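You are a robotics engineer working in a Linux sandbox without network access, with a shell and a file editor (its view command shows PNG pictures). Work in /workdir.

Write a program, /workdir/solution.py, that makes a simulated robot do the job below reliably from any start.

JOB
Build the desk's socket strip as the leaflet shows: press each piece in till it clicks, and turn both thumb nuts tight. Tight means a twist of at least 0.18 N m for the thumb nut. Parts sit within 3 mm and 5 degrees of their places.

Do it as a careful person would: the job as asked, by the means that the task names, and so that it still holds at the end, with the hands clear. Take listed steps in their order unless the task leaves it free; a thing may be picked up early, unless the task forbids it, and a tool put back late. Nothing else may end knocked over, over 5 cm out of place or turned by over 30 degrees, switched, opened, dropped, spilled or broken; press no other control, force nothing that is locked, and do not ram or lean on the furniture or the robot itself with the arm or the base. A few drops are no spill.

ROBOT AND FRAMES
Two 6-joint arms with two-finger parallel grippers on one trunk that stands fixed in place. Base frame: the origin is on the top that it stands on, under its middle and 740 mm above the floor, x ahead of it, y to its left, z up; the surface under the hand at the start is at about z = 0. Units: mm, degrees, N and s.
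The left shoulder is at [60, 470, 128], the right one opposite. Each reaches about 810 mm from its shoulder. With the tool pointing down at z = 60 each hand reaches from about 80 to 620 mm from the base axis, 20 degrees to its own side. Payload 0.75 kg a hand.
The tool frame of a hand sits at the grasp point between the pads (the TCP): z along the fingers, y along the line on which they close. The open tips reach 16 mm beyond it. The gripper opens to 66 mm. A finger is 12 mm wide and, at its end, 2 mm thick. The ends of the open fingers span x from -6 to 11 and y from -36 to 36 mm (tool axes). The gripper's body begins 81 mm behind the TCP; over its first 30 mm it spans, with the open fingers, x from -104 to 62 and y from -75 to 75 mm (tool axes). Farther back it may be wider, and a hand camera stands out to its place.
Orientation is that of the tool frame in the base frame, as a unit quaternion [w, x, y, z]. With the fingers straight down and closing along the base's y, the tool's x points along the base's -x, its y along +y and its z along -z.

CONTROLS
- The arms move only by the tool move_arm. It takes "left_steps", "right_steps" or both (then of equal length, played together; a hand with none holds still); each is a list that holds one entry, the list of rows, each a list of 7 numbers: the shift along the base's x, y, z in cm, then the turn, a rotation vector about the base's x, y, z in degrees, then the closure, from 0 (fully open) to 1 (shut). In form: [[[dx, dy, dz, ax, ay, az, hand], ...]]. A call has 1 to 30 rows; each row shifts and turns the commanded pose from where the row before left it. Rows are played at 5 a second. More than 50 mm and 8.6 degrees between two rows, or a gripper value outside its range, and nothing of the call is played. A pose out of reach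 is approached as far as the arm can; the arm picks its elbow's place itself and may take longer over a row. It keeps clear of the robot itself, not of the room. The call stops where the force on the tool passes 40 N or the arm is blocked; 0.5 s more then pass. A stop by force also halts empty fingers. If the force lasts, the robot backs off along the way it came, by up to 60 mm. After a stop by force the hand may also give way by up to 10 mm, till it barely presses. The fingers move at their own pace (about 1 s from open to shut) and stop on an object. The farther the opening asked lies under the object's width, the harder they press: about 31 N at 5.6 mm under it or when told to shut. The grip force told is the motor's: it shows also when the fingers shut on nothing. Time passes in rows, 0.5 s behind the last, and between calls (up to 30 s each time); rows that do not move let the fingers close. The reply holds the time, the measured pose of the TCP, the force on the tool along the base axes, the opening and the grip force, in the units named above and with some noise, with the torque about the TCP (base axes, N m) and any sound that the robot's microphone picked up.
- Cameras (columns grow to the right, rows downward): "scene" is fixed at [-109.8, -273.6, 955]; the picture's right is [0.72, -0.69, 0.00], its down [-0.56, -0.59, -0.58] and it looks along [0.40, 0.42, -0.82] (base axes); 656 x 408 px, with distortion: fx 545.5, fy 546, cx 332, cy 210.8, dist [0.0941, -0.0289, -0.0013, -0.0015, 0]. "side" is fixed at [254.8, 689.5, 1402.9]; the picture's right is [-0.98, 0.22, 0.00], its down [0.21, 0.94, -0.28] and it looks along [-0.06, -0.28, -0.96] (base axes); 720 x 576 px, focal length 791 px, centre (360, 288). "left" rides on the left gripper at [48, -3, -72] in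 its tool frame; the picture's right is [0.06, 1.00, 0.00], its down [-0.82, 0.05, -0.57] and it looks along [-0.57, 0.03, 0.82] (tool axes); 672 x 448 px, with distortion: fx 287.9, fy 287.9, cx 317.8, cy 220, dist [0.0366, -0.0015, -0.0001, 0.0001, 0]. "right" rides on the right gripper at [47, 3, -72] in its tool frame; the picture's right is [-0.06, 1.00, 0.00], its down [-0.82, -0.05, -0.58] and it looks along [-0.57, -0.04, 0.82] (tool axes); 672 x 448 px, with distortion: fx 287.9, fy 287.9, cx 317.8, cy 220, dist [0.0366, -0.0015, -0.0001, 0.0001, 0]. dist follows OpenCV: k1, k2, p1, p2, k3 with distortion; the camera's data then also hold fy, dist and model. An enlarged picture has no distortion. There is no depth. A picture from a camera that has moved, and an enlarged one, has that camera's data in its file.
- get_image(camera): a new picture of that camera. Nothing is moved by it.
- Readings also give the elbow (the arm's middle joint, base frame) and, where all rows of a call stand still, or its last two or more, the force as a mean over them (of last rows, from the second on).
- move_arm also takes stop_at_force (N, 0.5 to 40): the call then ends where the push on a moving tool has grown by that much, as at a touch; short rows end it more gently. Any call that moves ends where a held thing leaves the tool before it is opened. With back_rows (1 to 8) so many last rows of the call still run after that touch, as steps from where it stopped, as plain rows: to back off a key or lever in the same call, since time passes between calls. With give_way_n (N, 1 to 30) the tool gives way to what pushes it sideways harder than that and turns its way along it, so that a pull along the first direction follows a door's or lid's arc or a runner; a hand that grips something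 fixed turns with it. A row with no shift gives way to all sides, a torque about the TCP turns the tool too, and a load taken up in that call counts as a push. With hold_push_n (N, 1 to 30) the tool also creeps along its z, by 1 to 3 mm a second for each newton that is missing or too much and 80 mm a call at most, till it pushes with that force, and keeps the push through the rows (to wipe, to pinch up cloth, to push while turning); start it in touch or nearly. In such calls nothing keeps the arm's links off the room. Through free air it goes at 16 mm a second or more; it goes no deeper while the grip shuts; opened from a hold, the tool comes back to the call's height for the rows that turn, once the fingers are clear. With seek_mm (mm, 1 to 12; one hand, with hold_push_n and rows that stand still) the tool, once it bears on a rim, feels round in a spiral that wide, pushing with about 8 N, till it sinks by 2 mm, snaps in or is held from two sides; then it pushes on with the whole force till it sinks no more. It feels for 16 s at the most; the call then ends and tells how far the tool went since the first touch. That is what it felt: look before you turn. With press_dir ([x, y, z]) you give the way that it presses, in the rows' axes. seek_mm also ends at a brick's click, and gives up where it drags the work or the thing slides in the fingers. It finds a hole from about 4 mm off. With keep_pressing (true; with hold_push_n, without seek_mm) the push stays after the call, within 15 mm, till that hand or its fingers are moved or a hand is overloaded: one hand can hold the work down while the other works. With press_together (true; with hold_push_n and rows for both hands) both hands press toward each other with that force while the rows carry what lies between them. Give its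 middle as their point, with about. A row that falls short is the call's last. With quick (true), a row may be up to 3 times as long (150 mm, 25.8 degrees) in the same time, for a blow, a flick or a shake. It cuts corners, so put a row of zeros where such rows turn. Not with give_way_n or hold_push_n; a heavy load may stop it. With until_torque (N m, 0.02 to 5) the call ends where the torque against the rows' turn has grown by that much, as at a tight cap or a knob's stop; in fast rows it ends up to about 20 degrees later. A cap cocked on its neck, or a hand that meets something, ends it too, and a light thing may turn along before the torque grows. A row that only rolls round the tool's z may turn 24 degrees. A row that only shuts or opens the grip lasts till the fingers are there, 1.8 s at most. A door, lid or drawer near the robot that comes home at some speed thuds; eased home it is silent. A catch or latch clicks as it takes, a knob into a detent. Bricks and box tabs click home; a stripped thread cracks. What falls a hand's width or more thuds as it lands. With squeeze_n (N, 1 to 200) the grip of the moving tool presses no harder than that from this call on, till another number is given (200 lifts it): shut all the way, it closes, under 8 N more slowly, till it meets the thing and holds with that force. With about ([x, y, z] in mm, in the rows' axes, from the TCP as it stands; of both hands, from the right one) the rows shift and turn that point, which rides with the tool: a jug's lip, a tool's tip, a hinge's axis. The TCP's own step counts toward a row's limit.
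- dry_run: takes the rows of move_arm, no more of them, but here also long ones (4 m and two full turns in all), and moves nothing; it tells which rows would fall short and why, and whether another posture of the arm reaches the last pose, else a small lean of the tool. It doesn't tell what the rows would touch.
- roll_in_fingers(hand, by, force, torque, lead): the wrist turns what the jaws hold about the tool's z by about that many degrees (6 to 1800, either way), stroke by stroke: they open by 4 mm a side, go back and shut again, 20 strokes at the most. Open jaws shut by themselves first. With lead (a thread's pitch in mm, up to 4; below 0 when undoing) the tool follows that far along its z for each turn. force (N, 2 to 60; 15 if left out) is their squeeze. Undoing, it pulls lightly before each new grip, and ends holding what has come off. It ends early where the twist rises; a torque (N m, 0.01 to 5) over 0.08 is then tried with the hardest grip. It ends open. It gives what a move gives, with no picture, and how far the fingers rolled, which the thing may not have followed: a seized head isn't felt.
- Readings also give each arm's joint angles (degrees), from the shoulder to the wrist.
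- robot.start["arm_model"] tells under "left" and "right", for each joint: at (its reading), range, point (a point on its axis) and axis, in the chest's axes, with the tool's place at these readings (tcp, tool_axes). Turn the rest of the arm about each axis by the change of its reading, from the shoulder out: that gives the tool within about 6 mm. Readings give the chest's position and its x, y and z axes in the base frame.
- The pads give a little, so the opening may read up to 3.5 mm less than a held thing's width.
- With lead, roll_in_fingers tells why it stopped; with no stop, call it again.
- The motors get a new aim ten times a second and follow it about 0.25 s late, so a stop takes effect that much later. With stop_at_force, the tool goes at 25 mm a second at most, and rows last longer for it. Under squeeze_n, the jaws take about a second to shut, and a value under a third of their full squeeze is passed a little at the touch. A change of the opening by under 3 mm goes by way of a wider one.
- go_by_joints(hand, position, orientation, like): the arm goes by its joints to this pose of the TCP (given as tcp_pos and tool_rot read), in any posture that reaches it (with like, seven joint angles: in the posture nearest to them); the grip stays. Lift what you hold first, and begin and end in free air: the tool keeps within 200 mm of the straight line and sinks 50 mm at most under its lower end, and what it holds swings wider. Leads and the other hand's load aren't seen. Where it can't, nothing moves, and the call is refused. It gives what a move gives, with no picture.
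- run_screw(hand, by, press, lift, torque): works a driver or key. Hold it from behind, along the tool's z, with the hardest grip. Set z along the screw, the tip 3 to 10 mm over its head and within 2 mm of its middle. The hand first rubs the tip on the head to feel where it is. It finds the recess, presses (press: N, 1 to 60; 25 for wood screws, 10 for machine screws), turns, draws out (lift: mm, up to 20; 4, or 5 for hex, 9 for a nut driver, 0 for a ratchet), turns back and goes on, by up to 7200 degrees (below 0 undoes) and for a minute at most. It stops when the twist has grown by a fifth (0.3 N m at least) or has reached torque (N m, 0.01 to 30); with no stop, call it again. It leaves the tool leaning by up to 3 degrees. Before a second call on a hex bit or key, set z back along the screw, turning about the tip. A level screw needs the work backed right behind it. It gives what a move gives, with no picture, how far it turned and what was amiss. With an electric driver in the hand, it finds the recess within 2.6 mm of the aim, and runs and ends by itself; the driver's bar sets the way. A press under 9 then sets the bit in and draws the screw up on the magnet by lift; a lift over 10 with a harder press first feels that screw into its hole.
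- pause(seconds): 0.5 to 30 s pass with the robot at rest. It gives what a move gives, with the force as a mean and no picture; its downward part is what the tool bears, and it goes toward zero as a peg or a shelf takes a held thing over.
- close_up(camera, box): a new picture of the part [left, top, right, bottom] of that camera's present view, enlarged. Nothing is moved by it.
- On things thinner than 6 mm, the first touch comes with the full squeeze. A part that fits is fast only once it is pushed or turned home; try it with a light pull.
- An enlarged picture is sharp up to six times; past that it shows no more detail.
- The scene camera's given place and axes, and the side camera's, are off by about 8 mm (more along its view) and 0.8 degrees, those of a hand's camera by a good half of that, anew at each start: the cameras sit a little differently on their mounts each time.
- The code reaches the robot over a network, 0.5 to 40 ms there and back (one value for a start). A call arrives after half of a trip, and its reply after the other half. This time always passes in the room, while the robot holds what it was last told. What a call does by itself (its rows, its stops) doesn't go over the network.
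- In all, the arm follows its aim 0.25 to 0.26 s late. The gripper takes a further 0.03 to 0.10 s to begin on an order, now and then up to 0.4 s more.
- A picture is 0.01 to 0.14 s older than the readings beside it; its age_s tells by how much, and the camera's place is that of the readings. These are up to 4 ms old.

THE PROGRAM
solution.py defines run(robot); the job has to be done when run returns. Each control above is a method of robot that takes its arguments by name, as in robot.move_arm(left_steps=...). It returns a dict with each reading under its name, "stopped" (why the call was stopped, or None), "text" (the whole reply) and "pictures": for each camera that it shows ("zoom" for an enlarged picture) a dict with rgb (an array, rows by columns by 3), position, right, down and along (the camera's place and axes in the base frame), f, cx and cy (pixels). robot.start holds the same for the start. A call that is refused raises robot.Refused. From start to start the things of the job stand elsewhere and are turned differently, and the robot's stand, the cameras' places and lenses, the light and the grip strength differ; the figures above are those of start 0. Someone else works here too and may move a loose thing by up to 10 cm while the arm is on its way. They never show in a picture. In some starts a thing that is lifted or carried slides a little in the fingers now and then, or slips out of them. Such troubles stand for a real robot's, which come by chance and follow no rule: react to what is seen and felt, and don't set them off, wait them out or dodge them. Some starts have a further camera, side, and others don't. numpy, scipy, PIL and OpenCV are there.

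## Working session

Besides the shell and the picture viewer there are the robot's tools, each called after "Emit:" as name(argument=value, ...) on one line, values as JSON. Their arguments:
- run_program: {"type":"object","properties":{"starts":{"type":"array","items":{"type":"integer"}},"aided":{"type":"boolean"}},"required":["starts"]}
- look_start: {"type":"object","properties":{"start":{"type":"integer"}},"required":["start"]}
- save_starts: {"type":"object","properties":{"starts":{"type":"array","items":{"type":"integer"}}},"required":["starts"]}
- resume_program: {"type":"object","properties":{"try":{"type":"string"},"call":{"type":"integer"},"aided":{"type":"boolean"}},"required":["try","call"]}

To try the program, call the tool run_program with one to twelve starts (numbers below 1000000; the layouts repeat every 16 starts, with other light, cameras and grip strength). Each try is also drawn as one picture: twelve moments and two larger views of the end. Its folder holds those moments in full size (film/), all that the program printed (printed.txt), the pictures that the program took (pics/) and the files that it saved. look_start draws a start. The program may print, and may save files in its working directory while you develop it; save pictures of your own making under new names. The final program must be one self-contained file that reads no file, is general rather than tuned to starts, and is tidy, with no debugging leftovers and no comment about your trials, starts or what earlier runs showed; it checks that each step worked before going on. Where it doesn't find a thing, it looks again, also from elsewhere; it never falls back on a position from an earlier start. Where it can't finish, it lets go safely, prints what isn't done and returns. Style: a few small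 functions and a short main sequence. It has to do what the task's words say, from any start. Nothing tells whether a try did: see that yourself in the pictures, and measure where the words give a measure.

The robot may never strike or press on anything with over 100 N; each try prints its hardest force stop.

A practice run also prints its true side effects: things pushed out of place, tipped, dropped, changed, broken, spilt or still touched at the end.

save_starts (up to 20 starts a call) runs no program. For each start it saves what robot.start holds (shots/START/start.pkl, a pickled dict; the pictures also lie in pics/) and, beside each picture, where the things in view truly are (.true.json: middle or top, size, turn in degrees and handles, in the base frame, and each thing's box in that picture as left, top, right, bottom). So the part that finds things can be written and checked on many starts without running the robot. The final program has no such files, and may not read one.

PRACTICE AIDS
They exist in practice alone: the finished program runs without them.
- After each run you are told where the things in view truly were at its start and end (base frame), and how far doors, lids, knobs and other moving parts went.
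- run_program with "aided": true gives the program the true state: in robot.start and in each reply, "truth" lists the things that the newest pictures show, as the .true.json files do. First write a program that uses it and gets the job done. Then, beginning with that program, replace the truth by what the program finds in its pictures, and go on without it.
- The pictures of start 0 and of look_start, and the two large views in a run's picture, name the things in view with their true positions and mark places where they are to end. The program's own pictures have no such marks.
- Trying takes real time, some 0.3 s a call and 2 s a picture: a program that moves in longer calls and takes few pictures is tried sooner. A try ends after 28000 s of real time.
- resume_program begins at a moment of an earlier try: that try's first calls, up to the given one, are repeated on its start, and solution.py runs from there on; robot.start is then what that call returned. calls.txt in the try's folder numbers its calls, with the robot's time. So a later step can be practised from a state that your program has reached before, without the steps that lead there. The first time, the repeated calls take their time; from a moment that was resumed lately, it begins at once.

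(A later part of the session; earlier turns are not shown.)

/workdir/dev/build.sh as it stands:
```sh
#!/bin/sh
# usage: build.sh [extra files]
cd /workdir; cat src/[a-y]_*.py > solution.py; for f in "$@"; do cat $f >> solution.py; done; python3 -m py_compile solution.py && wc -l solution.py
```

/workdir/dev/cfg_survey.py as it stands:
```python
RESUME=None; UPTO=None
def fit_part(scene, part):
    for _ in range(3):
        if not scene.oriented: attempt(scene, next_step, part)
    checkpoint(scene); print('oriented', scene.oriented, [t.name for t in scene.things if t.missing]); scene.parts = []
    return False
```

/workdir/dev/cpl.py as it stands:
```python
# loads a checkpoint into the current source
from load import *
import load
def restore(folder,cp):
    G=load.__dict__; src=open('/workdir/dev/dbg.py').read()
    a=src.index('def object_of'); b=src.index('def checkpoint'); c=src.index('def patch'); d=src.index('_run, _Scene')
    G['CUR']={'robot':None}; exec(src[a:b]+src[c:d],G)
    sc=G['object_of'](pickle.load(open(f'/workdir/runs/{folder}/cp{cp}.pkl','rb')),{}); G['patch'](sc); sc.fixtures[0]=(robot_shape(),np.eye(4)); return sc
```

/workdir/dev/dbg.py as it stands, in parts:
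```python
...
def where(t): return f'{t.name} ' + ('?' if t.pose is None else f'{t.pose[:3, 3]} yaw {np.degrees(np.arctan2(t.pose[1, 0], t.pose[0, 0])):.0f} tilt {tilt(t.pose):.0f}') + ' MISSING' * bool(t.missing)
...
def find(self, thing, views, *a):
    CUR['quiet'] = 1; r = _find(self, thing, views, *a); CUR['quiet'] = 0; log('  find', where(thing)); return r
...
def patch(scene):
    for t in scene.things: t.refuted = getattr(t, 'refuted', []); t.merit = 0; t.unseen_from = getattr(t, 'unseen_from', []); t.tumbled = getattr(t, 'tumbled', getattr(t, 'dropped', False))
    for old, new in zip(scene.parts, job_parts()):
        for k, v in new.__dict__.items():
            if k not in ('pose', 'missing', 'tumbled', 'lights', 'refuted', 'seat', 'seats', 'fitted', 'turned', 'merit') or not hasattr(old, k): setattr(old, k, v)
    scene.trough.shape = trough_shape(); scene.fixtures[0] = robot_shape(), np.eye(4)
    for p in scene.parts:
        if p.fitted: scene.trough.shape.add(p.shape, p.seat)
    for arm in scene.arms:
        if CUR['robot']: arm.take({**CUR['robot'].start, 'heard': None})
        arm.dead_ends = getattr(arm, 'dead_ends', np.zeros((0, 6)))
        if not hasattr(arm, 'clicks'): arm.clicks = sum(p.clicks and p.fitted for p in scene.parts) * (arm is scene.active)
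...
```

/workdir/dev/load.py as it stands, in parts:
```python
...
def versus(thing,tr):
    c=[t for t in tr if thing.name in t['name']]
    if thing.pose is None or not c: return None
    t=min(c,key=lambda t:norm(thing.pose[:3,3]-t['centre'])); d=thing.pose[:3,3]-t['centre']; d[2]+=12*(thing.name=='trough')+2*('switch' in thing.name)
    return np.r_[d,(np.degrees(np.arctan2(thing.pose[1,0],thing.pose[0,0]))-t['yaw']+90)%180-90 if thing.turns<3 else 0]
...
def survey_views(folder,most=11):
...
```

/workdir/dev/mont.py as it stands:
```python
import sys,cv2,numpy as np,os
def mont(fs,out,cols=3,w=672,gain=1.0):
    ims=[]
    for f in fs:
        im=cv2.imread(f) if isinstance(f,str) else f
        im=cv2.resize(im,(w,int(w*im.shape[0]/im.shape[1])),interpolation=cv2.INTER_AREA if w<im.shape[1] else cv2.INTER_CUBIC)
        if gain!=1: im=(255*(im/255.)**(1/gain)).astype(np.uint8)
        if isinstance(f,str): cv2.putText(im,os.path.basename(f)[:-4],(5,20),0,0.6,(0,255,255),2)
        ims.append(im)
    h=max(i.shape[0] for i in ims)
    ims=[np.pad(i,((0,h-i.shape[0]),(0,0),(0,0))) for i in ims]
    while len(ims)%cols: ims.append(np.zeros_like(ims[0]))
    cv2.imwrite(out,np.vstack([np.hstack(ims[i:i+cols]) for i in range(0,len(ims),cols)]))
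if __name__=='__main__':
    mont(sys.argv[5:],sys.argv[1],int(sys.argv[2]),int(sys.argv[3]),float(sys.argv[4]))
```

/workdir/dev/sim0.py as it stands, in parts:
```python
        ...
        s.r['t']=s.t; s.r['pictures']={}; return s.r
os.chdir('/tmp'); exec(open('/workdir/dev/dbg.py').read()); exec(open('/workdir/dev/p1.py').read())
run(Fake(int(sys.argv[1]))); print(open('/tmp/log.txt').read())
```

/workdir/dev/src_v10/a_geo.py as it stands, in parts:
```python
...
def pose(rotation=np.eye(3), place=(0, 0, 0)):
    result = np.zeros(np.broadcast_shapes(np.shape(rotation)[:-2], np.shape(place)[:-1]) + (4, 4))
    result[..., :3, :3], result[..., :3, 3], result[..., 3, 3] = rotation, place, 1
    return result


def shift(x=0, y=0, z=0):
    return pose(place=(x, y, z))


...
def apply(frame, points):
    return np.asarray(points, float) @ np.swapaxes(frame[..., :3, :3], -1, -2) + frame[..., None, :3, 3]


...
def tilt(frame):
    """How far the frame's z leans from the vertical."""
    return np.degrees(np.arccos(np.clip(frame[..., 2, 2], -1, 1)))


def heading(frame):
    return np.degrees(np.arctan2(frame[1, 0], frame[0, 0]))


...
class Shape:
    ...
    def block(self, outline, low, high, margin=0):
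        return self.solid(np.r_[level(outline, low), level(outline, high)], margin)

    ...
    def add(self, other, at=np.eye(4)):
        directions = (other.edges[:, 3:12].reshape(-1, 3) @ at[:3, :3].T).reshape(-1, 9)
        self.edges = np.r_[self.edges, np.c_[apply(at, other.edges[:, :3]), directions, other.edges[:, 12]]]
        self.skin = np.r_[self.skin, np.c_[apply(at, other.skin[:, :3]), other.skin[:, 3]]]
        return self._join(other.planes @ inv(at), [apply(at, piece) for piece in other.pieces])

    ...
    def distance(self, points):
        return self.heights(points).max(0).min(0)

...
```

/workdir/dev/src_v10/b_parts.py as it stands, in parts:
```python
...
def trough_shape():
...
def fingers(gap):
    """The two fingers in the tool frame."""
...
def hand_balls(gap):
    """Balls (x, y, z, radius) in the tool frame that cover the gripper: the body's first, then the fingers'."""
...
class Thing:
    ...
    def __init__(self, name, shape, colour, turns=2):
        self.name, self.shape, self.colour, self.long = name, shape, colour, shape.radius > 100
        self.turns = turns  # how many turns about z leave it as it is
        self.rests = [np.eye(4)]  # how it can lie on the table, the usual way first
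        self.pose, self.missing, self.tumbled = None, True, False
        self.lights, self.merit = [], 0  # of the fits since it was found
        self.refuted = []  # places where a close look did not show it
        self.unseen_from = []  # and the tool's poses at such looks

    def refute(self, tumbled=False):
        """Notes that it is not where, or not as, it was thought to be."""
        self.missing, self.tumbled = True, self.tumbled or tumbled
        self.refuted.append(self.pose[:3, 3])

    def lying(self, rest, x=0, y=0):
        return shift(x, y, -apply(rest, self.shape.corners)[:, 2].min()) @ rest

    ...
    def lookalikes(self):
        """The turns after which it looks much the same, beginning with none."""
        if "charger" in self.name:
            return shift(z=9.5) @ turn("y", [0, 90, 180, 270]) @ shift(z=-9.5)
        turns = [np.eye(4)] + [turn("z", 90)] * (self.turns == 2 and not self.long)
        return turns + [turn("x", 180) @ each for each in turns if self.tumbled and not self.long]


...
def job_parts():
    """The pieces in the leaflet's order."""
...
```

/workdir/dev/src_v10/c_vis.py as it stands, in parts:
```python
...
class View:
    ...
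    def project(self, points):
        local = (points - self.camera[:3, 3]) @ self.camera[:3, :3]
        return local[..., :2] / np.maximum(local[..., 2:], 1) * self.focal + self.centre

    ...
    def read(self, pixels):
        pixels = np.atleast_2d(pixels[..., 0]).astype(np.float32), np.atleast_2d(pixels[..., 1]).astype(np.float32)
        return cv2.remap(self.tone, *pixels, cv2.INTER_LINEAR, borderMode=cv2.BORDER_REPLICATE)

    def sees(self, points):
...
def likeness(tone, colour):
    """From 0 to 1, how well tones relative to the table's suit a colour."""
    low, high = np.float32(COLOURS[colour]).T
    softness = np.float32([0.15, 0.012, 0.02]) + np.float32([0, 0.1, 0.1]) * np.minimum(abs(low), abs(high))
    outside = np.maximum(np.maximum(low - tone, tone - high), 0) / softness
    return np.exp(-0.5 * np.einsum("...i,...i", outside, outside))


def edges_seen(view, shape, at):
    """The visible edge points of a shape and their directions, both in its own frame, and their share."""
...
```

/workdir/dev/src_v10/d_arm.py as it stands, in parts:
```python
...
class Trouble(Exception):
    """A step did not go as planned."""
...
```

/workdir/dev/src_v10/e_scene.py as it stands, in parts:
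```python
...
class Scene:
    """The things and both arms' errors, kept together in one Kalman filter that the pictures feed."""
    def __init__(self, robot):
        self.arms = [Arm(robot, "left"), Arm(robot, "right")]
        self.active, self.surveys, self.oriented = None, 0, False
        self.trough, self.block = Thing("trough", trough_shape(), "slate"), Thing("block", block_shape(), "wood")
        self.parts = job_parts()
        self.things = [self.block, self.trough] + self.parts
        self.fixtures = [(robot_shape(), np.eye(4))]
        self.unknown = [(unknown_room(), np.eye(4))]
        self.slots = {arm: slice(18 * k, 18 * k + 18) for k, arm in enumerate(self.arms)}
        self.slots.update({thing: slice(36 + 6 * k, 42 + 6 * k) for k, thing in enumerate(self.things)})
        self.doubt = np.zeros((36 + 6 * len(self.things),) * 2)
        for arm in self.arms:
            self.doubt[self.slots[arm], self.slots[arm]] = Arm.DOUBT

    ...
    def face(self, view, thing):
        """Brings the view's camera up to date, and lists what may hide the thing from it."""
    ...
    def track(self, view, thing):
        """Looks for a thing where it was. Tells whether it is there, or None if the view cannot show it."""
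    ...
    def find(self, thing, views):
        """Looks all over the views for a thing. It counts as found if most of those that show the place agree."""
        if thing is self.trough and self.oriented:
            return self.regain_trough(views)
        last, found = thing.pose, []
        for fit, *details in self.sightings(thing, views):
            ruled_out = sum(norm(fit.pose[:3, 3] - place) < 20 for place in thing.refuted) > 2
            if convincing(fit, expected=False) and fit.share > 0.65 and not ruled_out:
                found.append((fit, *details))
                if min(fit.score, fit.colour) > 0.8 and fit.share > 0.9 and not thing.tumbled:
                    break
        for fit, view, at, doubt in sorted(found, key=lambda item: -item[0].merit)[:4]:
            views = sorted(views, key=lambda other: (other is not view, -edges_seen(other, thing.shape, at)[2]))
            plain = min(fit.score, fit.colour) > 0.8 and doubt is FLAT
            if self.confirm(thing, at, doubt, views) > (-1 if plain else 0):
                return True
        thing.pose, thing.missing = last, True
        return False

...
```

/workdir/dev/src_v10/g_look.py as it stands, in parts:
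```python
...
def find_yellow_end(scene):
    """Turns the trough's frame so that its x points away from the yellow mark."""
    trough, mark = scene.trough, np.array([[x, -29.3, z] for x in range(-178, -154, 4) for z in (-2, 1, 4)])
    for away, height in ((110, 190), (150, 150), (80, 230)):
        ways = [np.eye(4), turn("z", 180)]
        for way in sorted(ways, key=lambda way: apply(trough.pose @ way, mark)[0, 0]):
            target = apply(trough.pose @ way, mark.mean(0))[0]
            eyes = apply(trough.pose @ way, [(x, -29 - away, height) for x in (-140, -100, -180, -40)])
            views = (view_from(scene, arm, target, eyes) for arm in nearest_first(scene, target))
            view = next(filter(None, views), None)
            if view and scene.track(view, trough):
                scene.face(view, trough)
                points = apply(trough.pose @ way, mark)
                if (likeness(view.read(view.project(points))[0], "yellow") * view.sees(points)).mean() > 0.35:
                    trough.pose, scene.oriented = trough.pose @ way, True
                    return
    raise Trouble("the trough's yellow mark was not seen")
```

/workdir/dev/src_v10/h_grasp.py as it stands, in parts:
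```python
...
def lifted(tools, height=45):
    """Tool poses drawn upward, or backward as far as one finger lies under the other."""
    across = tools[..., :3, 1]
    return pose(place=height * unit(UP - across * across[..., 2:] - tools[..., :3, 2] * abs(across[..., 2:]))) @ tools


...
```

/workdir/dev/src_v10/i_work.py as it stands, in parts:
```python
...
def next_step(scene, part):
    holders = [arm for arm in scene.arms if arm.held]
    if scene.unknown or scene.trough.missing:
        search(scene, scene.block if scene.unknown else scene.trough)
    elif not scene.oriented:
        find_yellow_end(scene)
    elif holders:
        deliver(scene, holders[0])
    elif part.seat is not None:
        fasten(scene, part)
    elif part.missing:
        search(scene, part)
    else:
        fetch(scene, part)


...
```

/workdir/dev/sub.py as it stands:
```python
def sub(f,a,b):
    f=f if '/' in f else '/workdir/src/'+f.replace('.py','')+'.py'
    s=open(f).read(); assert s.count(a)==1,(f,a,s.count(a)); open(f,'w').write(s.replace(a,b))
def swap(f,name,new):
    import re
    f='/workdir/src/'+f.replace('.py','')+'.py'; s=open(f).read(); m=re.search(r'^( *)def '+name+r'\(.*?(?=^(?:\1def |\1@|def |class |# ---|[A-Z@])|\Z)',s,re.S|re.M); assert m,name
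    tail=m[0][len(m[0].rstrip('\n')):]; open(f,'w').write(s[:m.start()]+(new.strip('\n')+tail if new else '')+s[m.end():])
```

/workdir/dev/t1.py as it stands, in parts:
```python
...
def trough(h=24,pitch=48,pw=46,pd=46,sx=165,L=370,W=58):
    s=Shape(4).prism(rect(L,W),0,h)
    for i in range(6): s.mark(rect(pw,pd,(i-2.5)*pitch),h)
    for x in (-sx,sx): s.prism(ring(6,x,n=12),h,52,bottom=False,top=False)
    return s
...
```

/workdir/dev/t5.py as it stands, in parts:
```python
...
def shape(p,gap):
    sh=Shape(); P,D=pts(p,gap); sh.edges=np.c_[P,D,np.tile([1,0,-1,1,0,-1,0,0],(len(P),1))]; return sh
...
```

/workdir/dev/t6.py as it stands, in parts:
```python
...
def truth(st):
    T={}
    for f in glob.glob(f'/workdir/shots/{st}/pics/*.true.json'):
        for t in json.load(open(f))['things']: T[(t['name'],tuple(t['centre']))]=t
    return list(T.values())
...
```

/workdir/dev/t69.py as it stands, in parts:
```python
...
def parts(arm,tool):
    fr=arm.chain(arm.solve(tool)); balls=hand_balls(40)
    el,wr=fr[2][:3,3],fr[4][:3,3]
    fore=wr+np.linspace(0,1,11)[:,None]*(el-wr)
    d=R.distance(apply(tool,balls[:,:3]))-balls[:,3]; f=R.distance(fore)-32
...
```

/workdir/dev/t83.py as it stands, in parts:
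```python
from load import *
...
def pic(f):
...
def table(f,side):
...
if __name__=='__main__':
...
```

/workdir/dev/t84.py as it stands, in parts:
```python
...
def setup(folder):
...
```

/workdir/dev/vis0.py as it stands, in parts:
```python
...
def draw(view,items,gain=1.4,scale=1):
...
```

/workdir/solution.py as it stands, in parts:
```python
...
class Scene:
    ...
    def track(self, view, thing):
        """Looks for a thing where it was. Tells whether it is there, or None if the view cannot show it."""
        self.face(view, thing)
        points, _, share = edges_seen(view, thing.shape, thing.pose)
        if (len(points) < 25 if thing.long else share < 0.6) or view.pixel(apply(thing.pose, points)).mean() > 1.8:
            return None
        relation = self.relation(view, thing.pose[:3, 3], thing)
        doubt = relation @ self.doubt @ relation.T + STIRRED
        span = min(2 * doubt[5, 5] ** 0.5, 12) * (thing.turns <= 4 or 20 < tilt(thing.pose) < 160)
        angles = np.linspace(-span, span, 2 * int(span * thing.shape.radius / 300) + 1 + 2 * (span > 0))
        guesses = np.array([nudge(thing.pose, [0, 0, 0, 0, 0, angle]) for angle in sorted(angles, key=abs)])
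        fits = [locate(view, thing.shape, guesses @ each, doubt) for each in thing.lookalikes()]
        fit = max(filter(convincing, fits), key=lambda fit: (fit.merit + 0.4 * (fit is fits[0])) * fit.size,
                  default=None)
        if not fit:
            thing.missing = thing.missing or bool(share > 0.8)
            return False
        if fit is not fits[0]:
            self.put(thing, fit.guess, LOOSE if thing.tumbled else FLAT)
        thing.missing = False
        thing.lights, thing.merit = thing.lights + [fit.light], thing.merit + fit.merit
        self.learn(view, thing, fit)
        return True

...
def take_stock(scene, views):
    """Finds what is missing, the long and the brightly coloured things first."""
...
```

Emit:
run_program(starts=[174,190,206], aided=true)

```text
start 174: the program ran to its end; ended at 98 s after 36 calls; force stops 0; side effects: none; picture: runs/046_start174/film.png
truly, at the start (base frame, mm): socket trough middle [330.0, 134.0, 26.0], turned 92.0 degrees; face frame middle [405.0, 170.0, 8.0], turned -90.0 degrees; black switch module middle [486.0, 361.0, 19.0], turned 69.0 degrees; grey fuse module middle [147.0, 270.0, 17.0], turned 95.0 degrees; white socket module middle [591.0, 433.0, 17.0], turned 5.0 degrees; red socket module middle [264.0, 392.0, 17.0], turned -22.0 degrees; green charging module middle [194.0, 138.0, 17.0], turned -42.0 degrees; blue network module middle [345.0, 413.0, 17.0], turned -42.0 degrees; thumb nut middle [184.0, -156.0, 8.0], turned 125.0 degrees; yellow network insert middle [357.0, -148.0, 15.0], turned -172.0 degrees; thumb nut middle [543.0, -110.0, 8.0], turned 150.0 degrees; yellow network insert middle [433.0, -167.0, 15.0], turned -60.0 degrees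; white charger middle [164.0, 29.0, 12.0], turned -125.0 degrees; black charger middle [527.0, -238.0, 12.0], turned -60.0 degrees; orange fuse carrier middle [639.0, -83.0, 15.0], turned -139.0 degrees; red spray head middle [251.0, -290.0, 37.0], turned -90.0 degrees
truly, at the end (base frame, mm): socket trough middle [330.0, 134.0, 26.0], turned 92.0 degrees; face frame middle [405.0, 170.0, 8.0], turned -90.0 degrees; black switch module middle [486.0, 361.0, 19.0], turned 69.0 degrees; grey fuse module middle [147.0, 270.0, 17.0], turned 95.0 degrees; white socket module middle [591.0, 433.0, 17.0], turned 5.0 degrees; red socket module middle [264.0, 392.0, 17.0], turned -22.0 degrees; green charging module middle [194.0, 138.0, 17.0], turned -42.0 degrees; blue network module middle [345.0, 413.0, 17.0], turned -42.0 degrees; thumb nut middle [184.0, -156.0, 8.0], turned 125.0 degrees; yellow network insert middle [357.0, -148.0, 15.0], turned -172.0 degrees; thumb nut middle [543.0, -110.0, 8.0], turned 150.0 degrees; yellow network insert middle [433.0, -167.0, 15.0], turned -60.0 degrees; white charger middle [164.0, 29.0, 12.0], turned -125.0 degrees; black charger middle [527.0, -238.0, 12.0], turned -60.0 degrees; orange fuse carrier middle [639.0, -83.0, 15.0], turned -139.0 degrees; red label bottle middle [330.0, -378.0, 67.0], turned -90.0 degrees
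oriented True []
Not fitted: .

start 190: the program ran to its end; ended at 156 s after 60 calls; force stops 0; side effects: none; picture: runs/046_start190/film.png
truly, at the start (base frame, mm): socket trough middle [330.0, 134.0, 26.0], turned 92.0 degrees; face frame middle [405.0, 170.0, 8.0], turned -90.0 degrees; black switch module middle [486.0, 361.0, 19.0], turned 69.0 degrees; grey fuse module middle [147.0, 270.0, 17.0], turned 95.0 degrees; white socket module middle [591.0, 433.0, 17.0], turned 5.0 degrees; red socket module middle [264.0, 392.0, 17.0], turned -22.0 degrees; green charging module middle [194.0, 138.0, 17.0], turned -42.0 degrees; blue network module middle [345.0, 413.0, 17.0], turned -42.0 degrees; thumb nut middle [184.0, -156.0, 8.0], turned 125.0 degrees; yellow network insert middle [357.0, -148.0, 15.0], turned -172.0 degrees; thumb nut middle [543.0, -110.0, 8.0], turned 150.0 degrees; yellow network insert middle [433.0, -167.0, 15.0], turned -60.0 degrees; white charger middle [164.0, 29.0, 12.0], turned -125.0 degrees; black charger middle [527.0, -238.0, 12.0], turned -60.0 degrees; orange fuse carrier middle [639.0, -83.0, 15.0], turned -139.0 degrees; red spray head middle [251.0, -290.0, 37.0], turned -90.0 degrees
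truly, at the end (base frame, mm): socket trough middle [330.0, 134.0, 26.0], turned 92.0 degrees; face frame middle [405.0, 170.0, 8.0], turned -90.0 degrees; black switch module middle [486.0, 361.0, 19.0], turned 69.0 degrees; grey fuse module middle [147.0, 270.0, 17.0], turned 95.0 degrees; white socket module middle [591.0, 433.0, 17.0], turned 5.0 degrees; red socket module middle [264.0, 392.0, 17.0], turned -22.0 degrees; green charging module middle [194.0, 138.0, 17.0], turned -42.0 degrees; blue network module middle [345.0, 413.0, 17.0], turned -42.0 degrees; thumb nut middle [184.0, -156.0, 8.0], turned 125.0 degrees; yellow network insert middle [357.0, -148.0, 15.0], turned -172.0 degrees; thumb nut middle [543.0, -110.0, 8.0], turned 150.0 degrees; yellow network insert middle [433.0, -167.0, 15.0], turned -60.0 degrees; white charger middle [164.0, 29.0, 12.0], turned -125.0 degrees; black charger middle [527.0, -238.0, 12.0], turned -60.0 degrees; orange fuse carrier middle [639.0, -83.0, 15.0], turned -139.0 degrees; red label bottle middle [330.0, -378.0, 67.0], turned -90.0 degrees
Trouble: the trough's yellow mark was not seen.
Trouble: the trough's yellow mark was not seen.
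oriented False []
Not fitted: .

start 206: the program ran to its end; ended at 95 s after 36 calls; force stops 0; side effects: none; picture: runs/046_start206/film.png
truly, at the start (base frame, mm): socket trough middle [330.0, 134.0, 26.0], turned 92.0 degrees; face frame middle [405.0, 170.0, 8.0], turned -90.0 degrees; black switch module middle [486.0, 361.0, 19.0], turned 69.0 degrees; grey fuse module middle [147.0, 270.0, 17.0], turned 95.0 degrees; white socket module middle [591.0, 433.0, 17.0], turned 5.0 degrees; red socket module middle [264.0, 392.0, 17.0], turned -22.0 degrees; green charging module middle [194.0, 138.0, 17.0], turned -42.0 degrees; blue network module middle [345.0, 413.0, 17.0], turned -42.0 degrees; thumb nut middle [184.0, -156.0, 8.0], turned 125.0 degrees; yellow network insert middle [357.0, -148.0, 15.0], turned -172.0 degrees; thumb nut middle [543.0, -110.0, 8.0], turned 150.0 degrees; yellow network insert middle [433.0, -167.0, 15.0], turned -60.0 degrees; white charger middle [164.0, 29.0, 12.0], turned -125.0 degrees; black charger middle [527.0, -238.0, 12.0], turned -60.0 degrees; orange fuse carrier middle [639.0, -83.0, 15.0], turned -139.0 degrees; blue spray head middle [341.0, -290.0, 37.0], turned -90.0 degrees
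truly, at the end (base frame, mm): socket trough middle [330.0, 134.0, 26.0], turned 92.0 degrees; face frame middle [405.0, 170.0, 8.0], turned -90.0 degrees; black switch module middle [486.0, 361.0, 19.0], turned 69.0 degrees; grey fuse module middle [147.0, 270.0, 17.0], turned 95.0 degrees; white socket module middle [591.0, 433.0, 17.0], turned 5.0 degrees; red socket module middle [264.0, 392.0, 17.0], turned -22.0 degrees; green charging module middle [194.0, 138.0, 17.0], turned -42.0 degrees; blue network module middle [345.0, 413.0, 17.0], turned -42.0 degrees; thumb nut middle [184.0, -156.0, 8.0], turned 125.0 degrees; yellow network insert middle [357.0, -148.0, 15.0], turned -172.0 degrees; thumb nut middle [543.0, -110.0, 8.0], turned 150.0 degrees; yellow network insert middle [433.0, -167.0, 15.0], turned -60.0 degrees; white charger middle [164.0, 29.0, 12.0], turned -125.0 degrees; black charger middle [527.0, -238.0, 12.0], turned -60.0 degrees; orange fuse carrier middle [639.0, -83.0, 15.0], turned -139.0 degrees; red label bottle middle [330.0, -378.0, 67.0], turned -90.0 degrees
oriented True []
Not fitted: .
```

```bash
cd /workdir && cat runs/046_start190/log.txt | cut -c1-150 | head -50; cd dev; cat > t86.py <<'EOF'
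from cpl import *
mark=np.array([[x, -29.3, z] for x in range(-178, -154, 4) for z in (-2, 1, 4)])
for f in ('046_start190','046_start174','046_start206'):
  for cp in sorted(int(x.split('cp')[-1][:-4]) for x in glob.glob(f'/workdir/runs/{f}/cp*.pkl')):
    sc=restore(f,cp); p=apply(sc.trough.pose,mark)
    print(f,cp,sc.trough.pose[:3,3],heading(sc.trough.pose),sc.block.pose[:3,3],heading(sc.block.pose),[(t.name,round(float(t.shape.distance(apply(inv(t.pose),p)).min()),1)) for t in sc.things if t.shape.distance(apply(inv(t.pose),p)).min()<30])
EOF
python3 t86.py
```

```text
== cp2 cpu=1 black switch module
 search #2 t=0 block ? MISSING
  find block [360.1 -68.3  12. ] yaw -1 tilt 0
  find trough [329.7  95.2  13.9] yaw 91 tilt 0
  find face frame [393.  175.2   8. ] yaw 90 tilt 0
  find red socket module [250.6 401.3  16.9] yaw 156 tilt 0
  find green charging module [185.3 139.5  16.9] yaw 139 tilt 0
  find blue network module [339.4 418.7  16.9] yaw 138 tilt 0
  find yellow network insert [ 430.7 -166.6   14.9] yaw 124 tilt 0
  find yellow network insert [ 352.8 -148.3   15. ] yaw 3 tilt 0
  find black switch module [479.5 364.8  17. ] yaw 69 tilt 0
  find grey fuse module [140.8 272.4  17. ] yaw 5 tilt 0
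  find white socket module [584.2 434.8  17. ] yaw 4 tilt 0
  find black charger [ 527.8 -246.8    9.5] yaw -61 tilt 90
  find white charger [157.4  30.8   9.5] yaw -125 tilt 90
  find thumb nut [ 542.  -111.6    8. ] yaw 15 tilt 0
  find thumb nut [ 179.2 -157.8    8. ] yaw 22 tilt 0
  find orange fuse carrier [642.7 -81.6  15. ] yaw 7 tilt 0
== cp31 cpu=15 black switch module
 find_yellow_end #31 t=69.0
     f033_1.jpg trough s0.54 c1.00 sh0.53 m2.6 [ -4.8 -10.1   2.8   0.    0.7  -1.6]
     f035_2.jpg trough s0.57 c0.60 sh0.67 m2.4 [-4.1  3.8 -0.1 -0.4 -0.4 -1.4]
     f037_3.jpg trough s0.48 c1.00 sh0.43 m-0.0 [ 7.7  1.3  2.2 -1.2  1.8  0.8]
     f040_4.jpg trough s0.56 c0.69 sh0.65 m0.9 [-7.3 -3.1  0.2 -1.1 -1.1 -0.8]
     f042_5.jpg trough s0.53 c1.00 sh0.38 m3.1 [ 1.1 -5.3 -2.8  0.3  0.6  1.7]
     f044_6.jpg trough s0.62 c0.69 sh0.72 m4.6 [-2.1  2.5 -0.8 -0.3 -0.4 -1. ]
!! #44 Trouble("the trough's yellow mark was not seen")
 recover #44 t=114.9 left
== cp45 cpu=16 black switch module
 find_yellow_end #45 t=116.0
     f047_7.jpg trough s0.57 c1.00 sh0.54 m4.2 [ 2.  -2.1  2.4  0.1  0.5  0.5]
     f049_8.jpg trough s0.58 c0.65 sh0.67 m2.8 [-0.9  2.6 -1.9 -0.5 -0.5 -0.4]
     f051_9.jpg trough s0.47 c1.00 sh0.43 m1.4 [ 4.6  0.9  4.7 -0.5  0.2  0.6]
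     f054_10.jpg trough s0.60 c0.69 sh0.61 m2.5 [ 0.7  0.6 -1.2 -0.7 -1.1 -0.5]
     f056_11.jpg trough s0.52 c0.98 sh0.38 m3.3 [-1.1 -2.9  1.1 -0.1  0.3  0.5]
     f058_12.jpg trough s0.62 c0.69 sh0.72 m5.0 [-0.  -0.6 -0.8 -0.3 -0.4 -0.2]
!! #58 Trouble("the trough's yellow mark was not seen")
 recover #58 t=149.6 left
END 60 156.2Traceback (most recent call last):
  File "/workdir/dev/t86.py", line 5, in <module>
    sc=restore(f,cp); p=apply(sc.trough.pose,mark)
                        ~~~~~^^^^^^^^^^^^^^^^^^^^^
  File "/workdir/src/a_geo.py", line 50, in apply
    return np.asarray(points, float) @ np.swapaxes(frame[..., :3, :3], -1, -2) + frame[..., None, :3, 3]
                                                   ~~~~~^^^^^^^^^^^^^
TypeError: 'NoneType' object is not subscriptable
```

```bash
cd /workdir/dev && grep -n "oriented" ../src/*.py && python3 - <<'EOF'
from sub import *
sub('b_parts','''        self.pose, self.missing, self.tumbled = None, True, False
''','''        self.pose, self.missing, self.tumbled = None, True, False
        self.oriented = False  # whether the mark at its end has been seen
''')
sub('b_parts','''        """The turns after which it looks much the same, beginning with none."""
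''','''        """The turns and shifts after which it looks much the same, beginning with none."""
        if self.shape.repeats and not self.oriented:
            return [shift(count * self.shape.repeats) for count in (0, -1, 1)]
''')
sub('e_scene','''        self.active, self.surveys, self.oriented = None, 0, False''','''        self.active, self.surveys = None, 0''')
sub('e_scene','''        if thing is self.trough and self.oriented:''','''        if thing is self.trough and thing.oriented:''')
sub('g_look','''trough.pose, scene.oriented = trough.pose @ way, True''','''trough.pose, trough.oriented = trough.pose @ way, True''')
sub('g_look','''    raise Trouble("the trough's yellow mark was not seen")''','''    trough.refute()
    raise Trouble("the trough's yellow mark was not seen")''')
sub('i_work','''    elif not scene.oriented:''','''    elif not scene.trough.oriented:''')
sub('/workdir/dev/dbg.py',"    scene.trough.shape = trough_shape();","    for t in scene.things: t.oriented = getattr(t, 'oriented', t is scene.trough and getattr(scene, 'oriented', False))\n    scene.trough.shape = trough_shape();")
EOF
sed -i 's/scene.oriented/scene.trough.oriented/g' cfg_survey.py
cat > t87.py <<'EOF'
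from load import *
import load,re
LAY={0:(287,245),1:(310,85),2:(306,240),3:(222,153),4:(230,170),5:(209,21),6:(305,130),7:(316,233),8:(296,101),9:(308,97),10:(177,72),11:(276,184),12:(292,266),13:(176,131),14:(330,134),15:(298,114)}
F=sorted(os.path.basename(os.path.dirname(f)) for f in glob.glob('/workdir/runs/0[34]*/cp2.pkl'))
F=[f for f in F if int(f[:3])>=33][::-1][int(sys.argv[1])::2]
_t=Scene.track
for f in F:
    sc,V=survey_views(f); true=np.array(LAY[int(f.split('start')[1])%16]); seq=[]
    def tr(self,view,thing):
        r=_t(self,view,thing)
        if thing is self.trough and r is not None: seq.append(f"{(thing.pose[:2,3]-true)@thing.pose[:2,0]/49:+.0f}".replace('-0','0').replace('+0','0')+'x'*(not r))
        return r
    Scene.track=tr; t0=time.time(); sc.find(sc.block,V); ok=sc.find(sc.trough,V); print(f,ok,(sc.trough.pose[:2,3]-true).round(),' '.join(seq),f'{time.time()-t0:.0f}s',flush=True)
EOF
python3 t87.py 0 > /tmp/a0 2>&1 & python3 t87.py 1 > /tmp/a1 2>&1; wait; sort -r /tmp/a0 /tmp/a1
```

```text
../src/e_scene.py:58:        self.active, self.surveys, self.oriented = None, 0, False
../src/e_scene.py:246:        if thing is self.trough and self.oriented:
../src/g_look.py:97:                    trough.pose, scene.oriented = trough.pose @ way, True
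../src/i_work.py:327:    elif not scene.oriented:
Traceback (most recent call last):
Traceback (most recent call last):
FileNotFoundError: [Errno 2] No such file or directory: '/workdir/runs/038_start99/calls.pkl'
FileNotFoundError: [Errno 2] No such file or directory: '/workdir/runs/038_start98/calls.pkl'
046_start206 True [-3.  2.] 0 0 0 0 0 0 0 0 4s
046_start190 True [-2.  4.] 0 0 0 0 0 0 0 0 0 0 5s
046_start174 True [-5.  6.] 0 0 0 0 0 0 0 0 0x 0 5s
042_start168 True [ 1. -3.] 0 0 0 0 0 0 0 0 0 0 5s
040_start138 True [1. 1.] 0 0 0 0 0 0 0 0 0 0 0 5s
040_start134 True [-1. -1.] 0 0 0 0 0 0 0 0 0 0 5s
040_start124 True [-2. -1.] 0 0 0 0 0 0 0 0 4s
040_start122 True [-1. -2.] 0 0 0 0 0 0 0 0 0 0 0 5s
040_start119 True [2. 3.] 0 0 0 0 0 0 0 0 0 5s
040_start116 True [-1. -2.] 0 0 0 0 0 0 0 0 0 0 5s
040_start115 True [-2.  3.] 0 0 0 0 0 0x 0 0 0 0 5s
040_start114 True [ 2. -2.] 0 0 0 0 0 0 0 0 0 0x 5s
040_start113 True [ 1. -2.] 0 0 0 0 0 0 0 0 0 5s
040_start112 True [-4. -5.] 0 0 0 0 0 0 0 0 5s
039_start141 True [-1. -3.] 0 0 0 0 0 0 0 0 0 0 0 5s
039_start136 True [ 3. -2.] 0 0 0 0 0 0 0 0 0 0 0 5s
039_start125 True [-1. -2.] 0 0 0 0 0 0 0 0 0 0 0 5s
039_start120 True [-0. -2.] 0 0 0 0 0 0 0 0 0 0 4s
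039_start117 True [-2. -1.] 0 0 0 0 0 0 0 0 0 0 0 5s
039_start111 True [1. 7.] 0 0 0 0 0 0 0 0 0 0 5s
039_start110 True [-3.  6.] 0 0 0 0 0 0 0 0 0 0 5s
039_start107 True [-1. -1.] 0 0 0 0 0 0 0 0 0 0 5s
039_start105 True [-0. -5.] 0 0 0 0 0 0 0 0 0 4s
  File "/workdir/dev/t87.py", line 8, in <module>
  File "/workdir/dev/t87.py", line 8, in <module>
  File "/workdir/dev/load.py", line 33, in survey_views
  File "/workdir/dev/load.py", line 33, in survey_views
  File "/workdir/dev/load.py", line 23, in calls
  File "/workdir/dev/load.py", line 23, in calls
    sc,V=survey_views(f); true=np.array(LAY[int(f.split('start')[1])%16]); seq=[]
    sc,V=survey_views(f); true=np.array(LAY[int(f.split('start')[1])%16]); seq=[]
    rb=Shown(); rb.start,L=calls(folder); sc=Scene(rb); V=[]; n=0
    rb=Shown(); rb.start,L=calls(folder); sc=Scene(rb); V=[]; n=0
    f=open(f'/workdir/runs/{folder}/calls.pkl','rb'); start=pickle.load(f); L=[]
    f=open(f'/workdir/runs/{folder}/calls.pkl','rb'); start=pickle.load(f); L=[]
         ~~~~~~~~~~~~^^^
         ~~~~~~~~~~~~^^^
                           ~~~~~^^^^^^^^
                           ~~~~~^^^^^^^^
```

```bash
cd /workdir/dev && cat > t88.py <<'EOF'
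from load import *
mark=np.array([[x, -29.3, z] for x in range(-178, -154, 4) for z in (-2, 1, 4)])
for off in (0,-49,49):
    sc,V=survey_views('046_start190',17); sc.find(sc.block,V[:11]); sc.find(sc.trough,V[:11]); out=[sc.trough.pose[:2,3].round()]
    sc.trough.pose=sc.trough.pose@shift(off)
    for v in V[11:15]:
        r=sc.track(v,sc.trough); sc.face(v,sc.trough); p=apply(sc.trough.pose,mark); out.append((r,round(sc.trough.pose[1,3]),round(float((likeness(v.read(v.project(p))[0],'yellow')*v.sees(p)).mean()),2)))
    print(os.environ.get('SRC','new'),off,*out,flush=True)
EOF
SRC=/workdir/dev/src_v10 python3 t88.py & python3 t88.py; wait
cd /workdir; python3 - <<'EOF'
import glob,json
fs=sorted(glob.glob('runs/044_start186/pics/*_zoom.json'),key=lambda f:int(f.split('/')[-1].split('_')[0]))
print(len(fs)); print(' '.join(f"{k}={f.split('/')[-1].split('_')[0]}:{[round(x) for x in json.load(open(f))['position']]}" for k,f in list(enumerate(fs))[-62:]))
EOF
```

```text
/workdir/dev/src_v10 0 [329.  94.] (True, 85, 0.0) (True, 88, 0.0) (True, 88, 0.0) (True, 89, 0.0)
new 0 [328. 138.] (True, 137, 0.0) (True, 138, 1.0) (True, 138, 0.0) (True, 138, 1.0)
/workdir/dev/src_v10 -49 [329.  94.] (True, 45, 0.0) (False, 45, 0.0) (True, 46, 0.0) (True, 38, 0.39)
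new -49 [328. 138.] (True, 134, 0.0) (True, 137, 1.0) (True, 136, 0.0) (True, 136, 1.0)
/workdir/dev/src_v10 49 [329.  94.] (True, 136, 0.0) (True, 138, 1.0) (True, 137, 0.0) (True, 137, 1.0)
new 49 [328. 138.] (True, 133, 0.0) (True, 136, 1.0) (True, 136, 0.0) (True, 136, 1.0)
209
147=788:[460, -130, 101] 148=797:[460, -134, 139] 149=799:[72, -141, 124] 150=807:[115, -215, 153] 151=809:[114, -218, 115] 152=815:[114, -216, 149] 153=817:[174, 34, 177] 154=819:[174, 34, 166] 155=828:[172, 36, 147] 156=843:[172, 37, 172] 157=846:[334, -298, 152] 158=849:[334, -291, 107] 159=858:[331, -291, 140] 160=861:[394, 29, 125] 161=870:[386, 49, 146] 162=872:[395, 49, 113] 163=879:[392, 48, 138] 164=883:[270, 91, 143] 165=885:[264, 96, 132] 166=898:[265, 94, 125] 167=910:[265, 93, 141] 168=914:[540, -270, 123] 169=916:[534, -260, 125] 170=920:[466, -161, 270] 171=922:[464, -332, 270] 172=925:[636, -367, 267] 173=928:[536, -257, 125] 174=932:[453, -180, 270] 175=934:[573, -382, 271] 176=936:[449, -180, 154] 177=938:[567, -382, 153] 178=940:[593, -192, 175] 179=943:[537, -259, 126] 180=947:[442, -290, 274] 181=949:[591, -381, 266] 182=951:[508, -137, 263] 183=955:[440, -294, 156] 184=957:[591, -381, 155] 185=959:[508, -135, 154] 186=961:[523, -373, 264] 187=963:[485, -151, 269] 188=965:[525, -363, 162] 189=967:[626, -275, 178] 190=969:[492, -142, 162] 191=973:[537, -260, 123] 192=977:[639, -367, 271] 193=979:[565, -191, 278] 194=981:[433, -250, 267] 195=983:[636, -368, 164] 196=985:[550, -124, 166] 197=988:[432, -251, 165] 198=990:[533, -259, 126] 199=992:[535, -260, 89] 200=998:[528, -258, 122] 201=1000:[99, -200, 113] 202=1009:[174, -70, 88] 203=1011:[174, -82, 52] 204=1016:[176, -79, 82] 205=1019:[192, 115, 224] 206=1021:[198, 115, 199] 207=1025:[196, 116, 191] 208=1037:[199, 115, 201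]
```

```bash
cd /workdir && P=runs/044_start186/pics; python3 dev/mont.py v/a.png 3 520 1.0 $(for n in 914 916 928 943 973 990 992 938 920; do echo $P/${n}_zoom.png; done)
```

```text
(no output)
```

View /workdir/v/a.png

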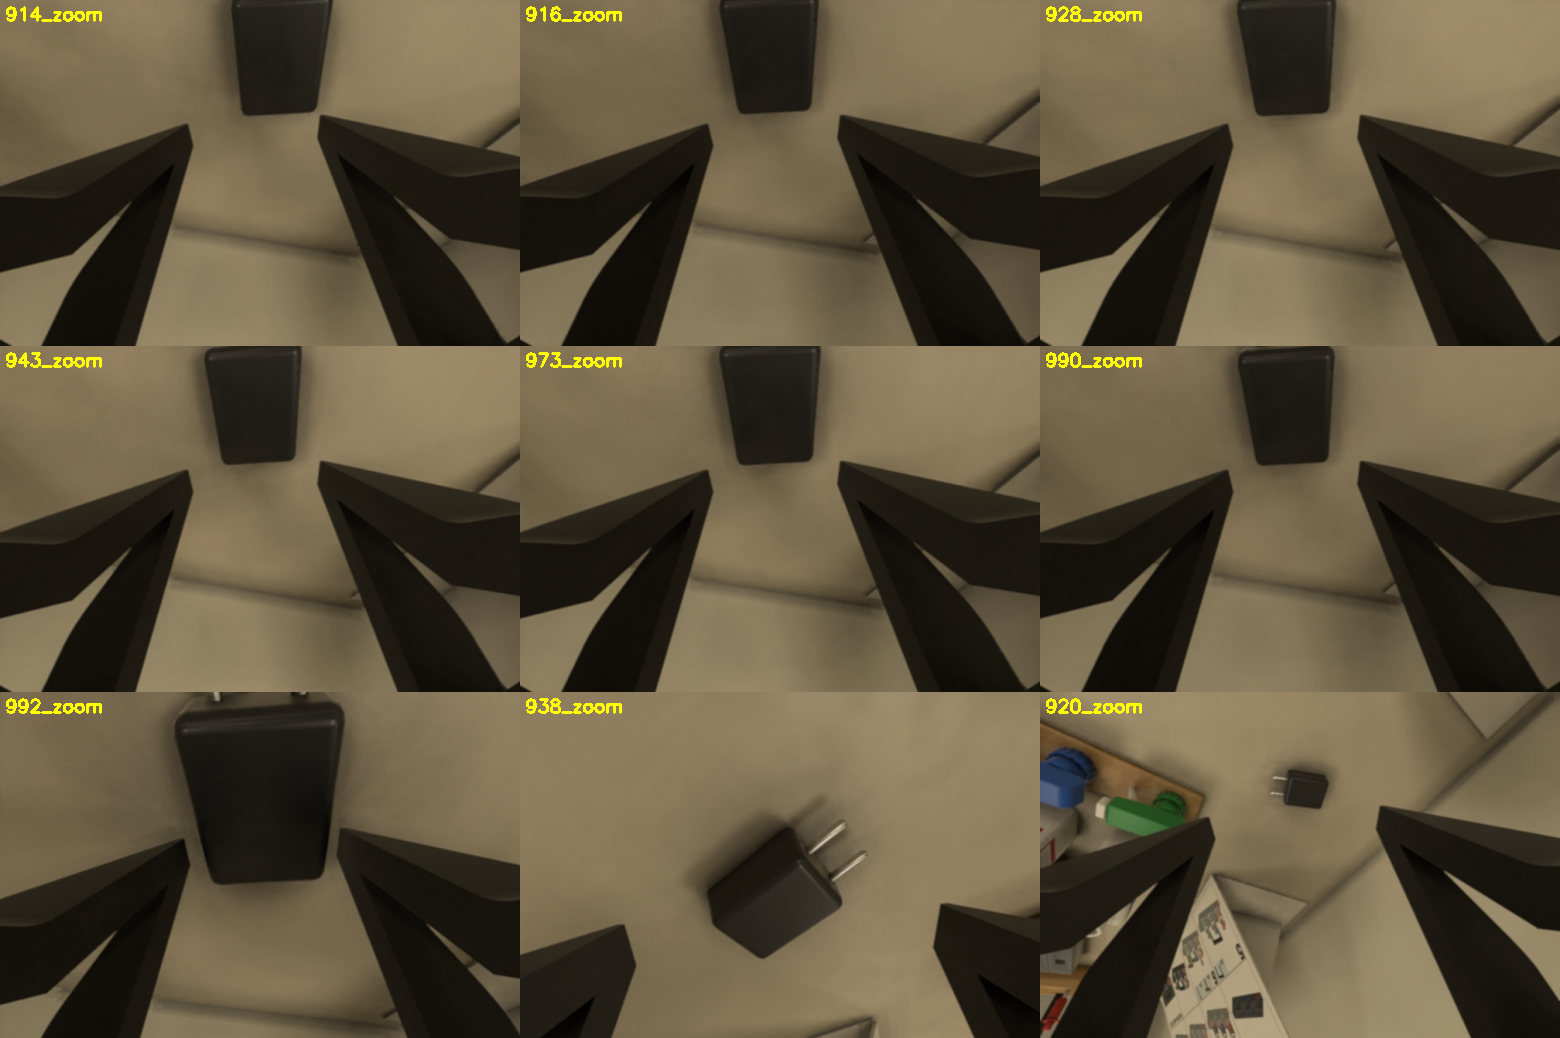

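```bash
cd /workdir/dev && cat > t89.py <<'EOF'
from cpl import *
sc=restore('042_start168',251); arm=sc.arms[1]; seen=set()
for part in job_parts():
    if part.long or part.name in seen or ('module' in part.name and 'red' not in part.name): continue
    seen.add(part.name)
    for r,rest in enumerate(part.rests):
        at=part.lying(rest); tools=at@part.grasps; body=hand_balls(66)[:15]
        low=(tools[...,2,:3]@body[:,:3].T+tools[...,2,3:]-body[:,3]).min(-1); ok=(low>4)&(tilt(tools)>110-16*abs(tools[:,2,1])); out=[]
        for i in np.where(ok)[0]:
            sh=[]
            for h in (45,6):
                t=lifted(tools[i],h); v=object.__new__(View); v.__dict__.update(arm.lens.__dict__); v.camera=t@arm.lens.camera; v.blockers=[(fingers(int(min(part.widths[i]+14,66))-1),t)]
                sh.append(edges_seen(v,part.shape,at)[2])
            out.append((min(sh),*sh,180-tilt(tools[i]),part.ranks[i]))
        out.sort(); print(part.name,r,len(out),' '.join(f'[{o[1]:.2f} {o[2]:.2f} lean{o[3]:.0f} r{o[4]:.0f}]' for o in out if o[0]<0.68))
EOF
python3 t89.py
```

```text
red socket module 0 92 
red socket module 1 72 
red socket module 2 80 
red socket module 3 72 
thumb nut 0 120 
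thumb nut 1 80 
thumb nut 2 120 
yellow network insert 0 88 
yellow network insert 1 60 
yellow network insert 2 80 
yellow network insert 3 60 
orange fuse carrier 0 276 
orange fuse carrier 1 140 
orange fuse carrier 2 240 
white charger 0 40 [0.57 1.00 lean50 r0] [0.65 1.00 lean40 r0]
white charger 1 44 [0.63 1.00 lean50 r0] [0.64 1.00 lean60 r0] [0.67 1.00 lean40 r0]
white charger 2 84 
black charger 0 40 [0.47 1.00 lean50 r0] [0.48 1.00 lean40 r0] [0.55 1.00 lean30 r0] [0.66 1.00 lean50 r1]
black charger 1 44 [0.51 1.00 lean50 r0] [0.52 0.99 lean40 r0] [0.54 1.00 lean60 r0] [0.57 0.97 lean30 r0] [0.68 1.00 lean60 r1]
black charger 2 88 
```

```bash
cd /workdir/dev && diff -r src_v10 ../src; grep -n "def track\|\.track(" ../src/*.py
```

```text
diff -r src_v10/b_parts.py ../src/b_parts.py
130a131
>         self.oriented = False  # whether the mark at its end has been seen
154c155,157
<         """The turns after which it looks much the same, beginning with none."""
---
>         """The turns and shifts after which it looks much the same, beginning with none."""
>         if self.shape.repeats and not self.oriented:
>             return [shift(count * self.shape.repeats) for count in (0, -1, 1)]
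diff -r src_v10/e_scene.py ../src/e_scene.py
58c58
<         self.active, self.surveys, self.oriented = None, 0, False
---
>         self.active, self.surveys = None, 0
246c246
<         if thing is self.trough and self.oriented:
---
>         if thing is self.trough and thing.oriented:
diff -r src_v10/g_look.py ../src/g_look.py
97c97
<                     trough.pose, scene.oriented = trough.pose @ way, True
---
>                     trough.pose, trough.oriented = trough.pose @ way, True
98a99
>     trough.refute()
diff -r src_v10/i_work.py ../src/i_work.py
327c327
<     elif not scene.oriented:
---
>     elif not scene.trough.oriented:
../src/e_scene.py:155:    def track(self, view, thing):
../src/e_scene.py:179:    def track_neighbours(self, view, thing):
../src/e_scene.py:183:                self.track(view, other)
../src/e_scene.py:226:        votes = [self.track(view, thing) for view in views[:None if thing.long else 5]]
../src/g_look.py:93:            if view and scene.track(view, trough):
../src/i_work.py:7:    seen = scene.track(view, thing)
../src/i_work.py:171:        scene.track(check_hold(scene, arm), trough)
```

```bash
cd /workdir/dev && python3 - <<'EOF'
from sub import *
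sub('e_scene','''    def track(self, view, thing):
        """Looks for a thing where it was. Tells whether it is there, or None if the view cannot show it."""''','''    def track(self, view, thing, enough=0.6):
        """Looks for a thing where it was. Tells whether it is there, or None if the view cannot show enough of it."""''')
sub('e_scene','''else share < 0.6)''','''else share < enough)''')
sub('i_work','''    seen = scene.track(view, thing)
''','''    seen = scene.track(view, thing, enough=0.3)
''')
EOF
cat > t90.py <<'EOF'
from t84 import *
sc,shot,Z=setup('044_start186'); V=[shot(k,int(k<6)) for k in range(2,13)]; take_stock(sc,V); tr=truth(186); part=sc.parts[-1]; ims=[]
print(versus(part,tr))
for k in (168,169,173,179,191,198):
    v=shot(k,1,51); sc.face(v,part); sh=edges_seen(v,part.shape,part.pose)[2]; r=sc.track(v,part,0.3); sc.face(v,part); print(k,round(sh,2),r,versus(part,tr),round(float(tilt(part.pose)))); ims.append(draw(v,v.rgb,[(part.shape,part.pose)])[:220,200:520])
mont(ims,'/workdir/v/a.png',3,400)
EOF
python3 t90.py; cd ..; dev/build.sh; awk 'length>120' solution.py
```

```text
[14.37 -9.2  -2.55  0.91]
168 0.75 True [ 9.88 -1.7  -2.57  1.28] 90
169 0.43 True [ 9.88 -1.63 -2.57  1.23] 90
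173 0.48 True [ 9.4  -1.46 -2.57  1.19] 90
179 0.54 True [ 8.7  -1.67 -2.57  1.1 ] 90
191 0.43 True [ 8.64 -1.6  -2.58  1.09] 90
198 0.53 True [ 8.48 -1.59 -2.58  1.07] 90
1768 solution.py
```

View /workdir/v/a.png

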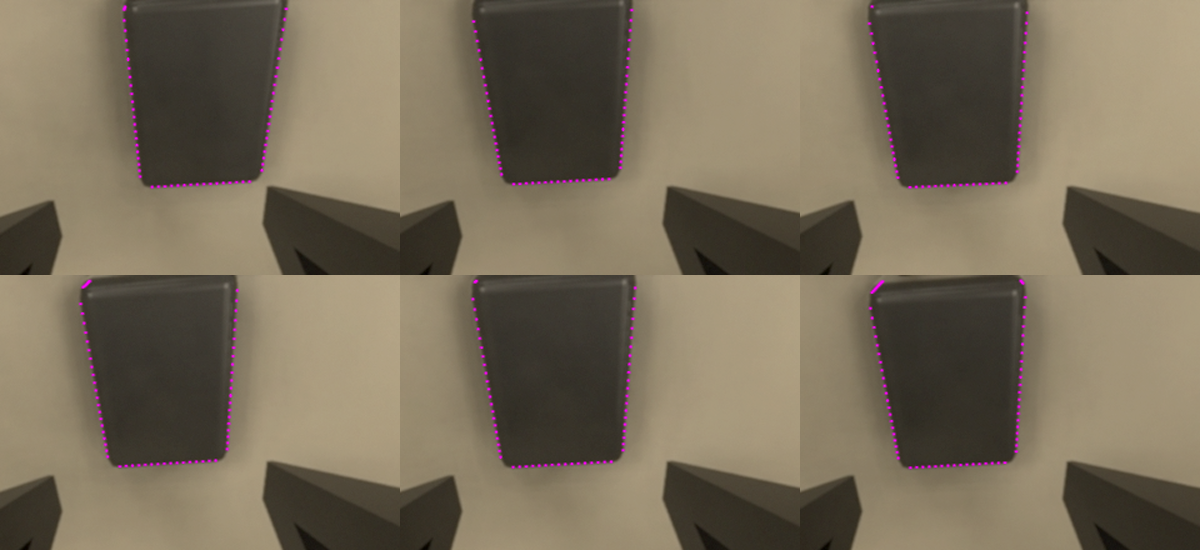

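```bash
cd /workdir && cp -r src dev/src_v11 && dev/build.sh && cp solution.py dev/solution_clean_v11.py
```

```text
1768 solution.py
```

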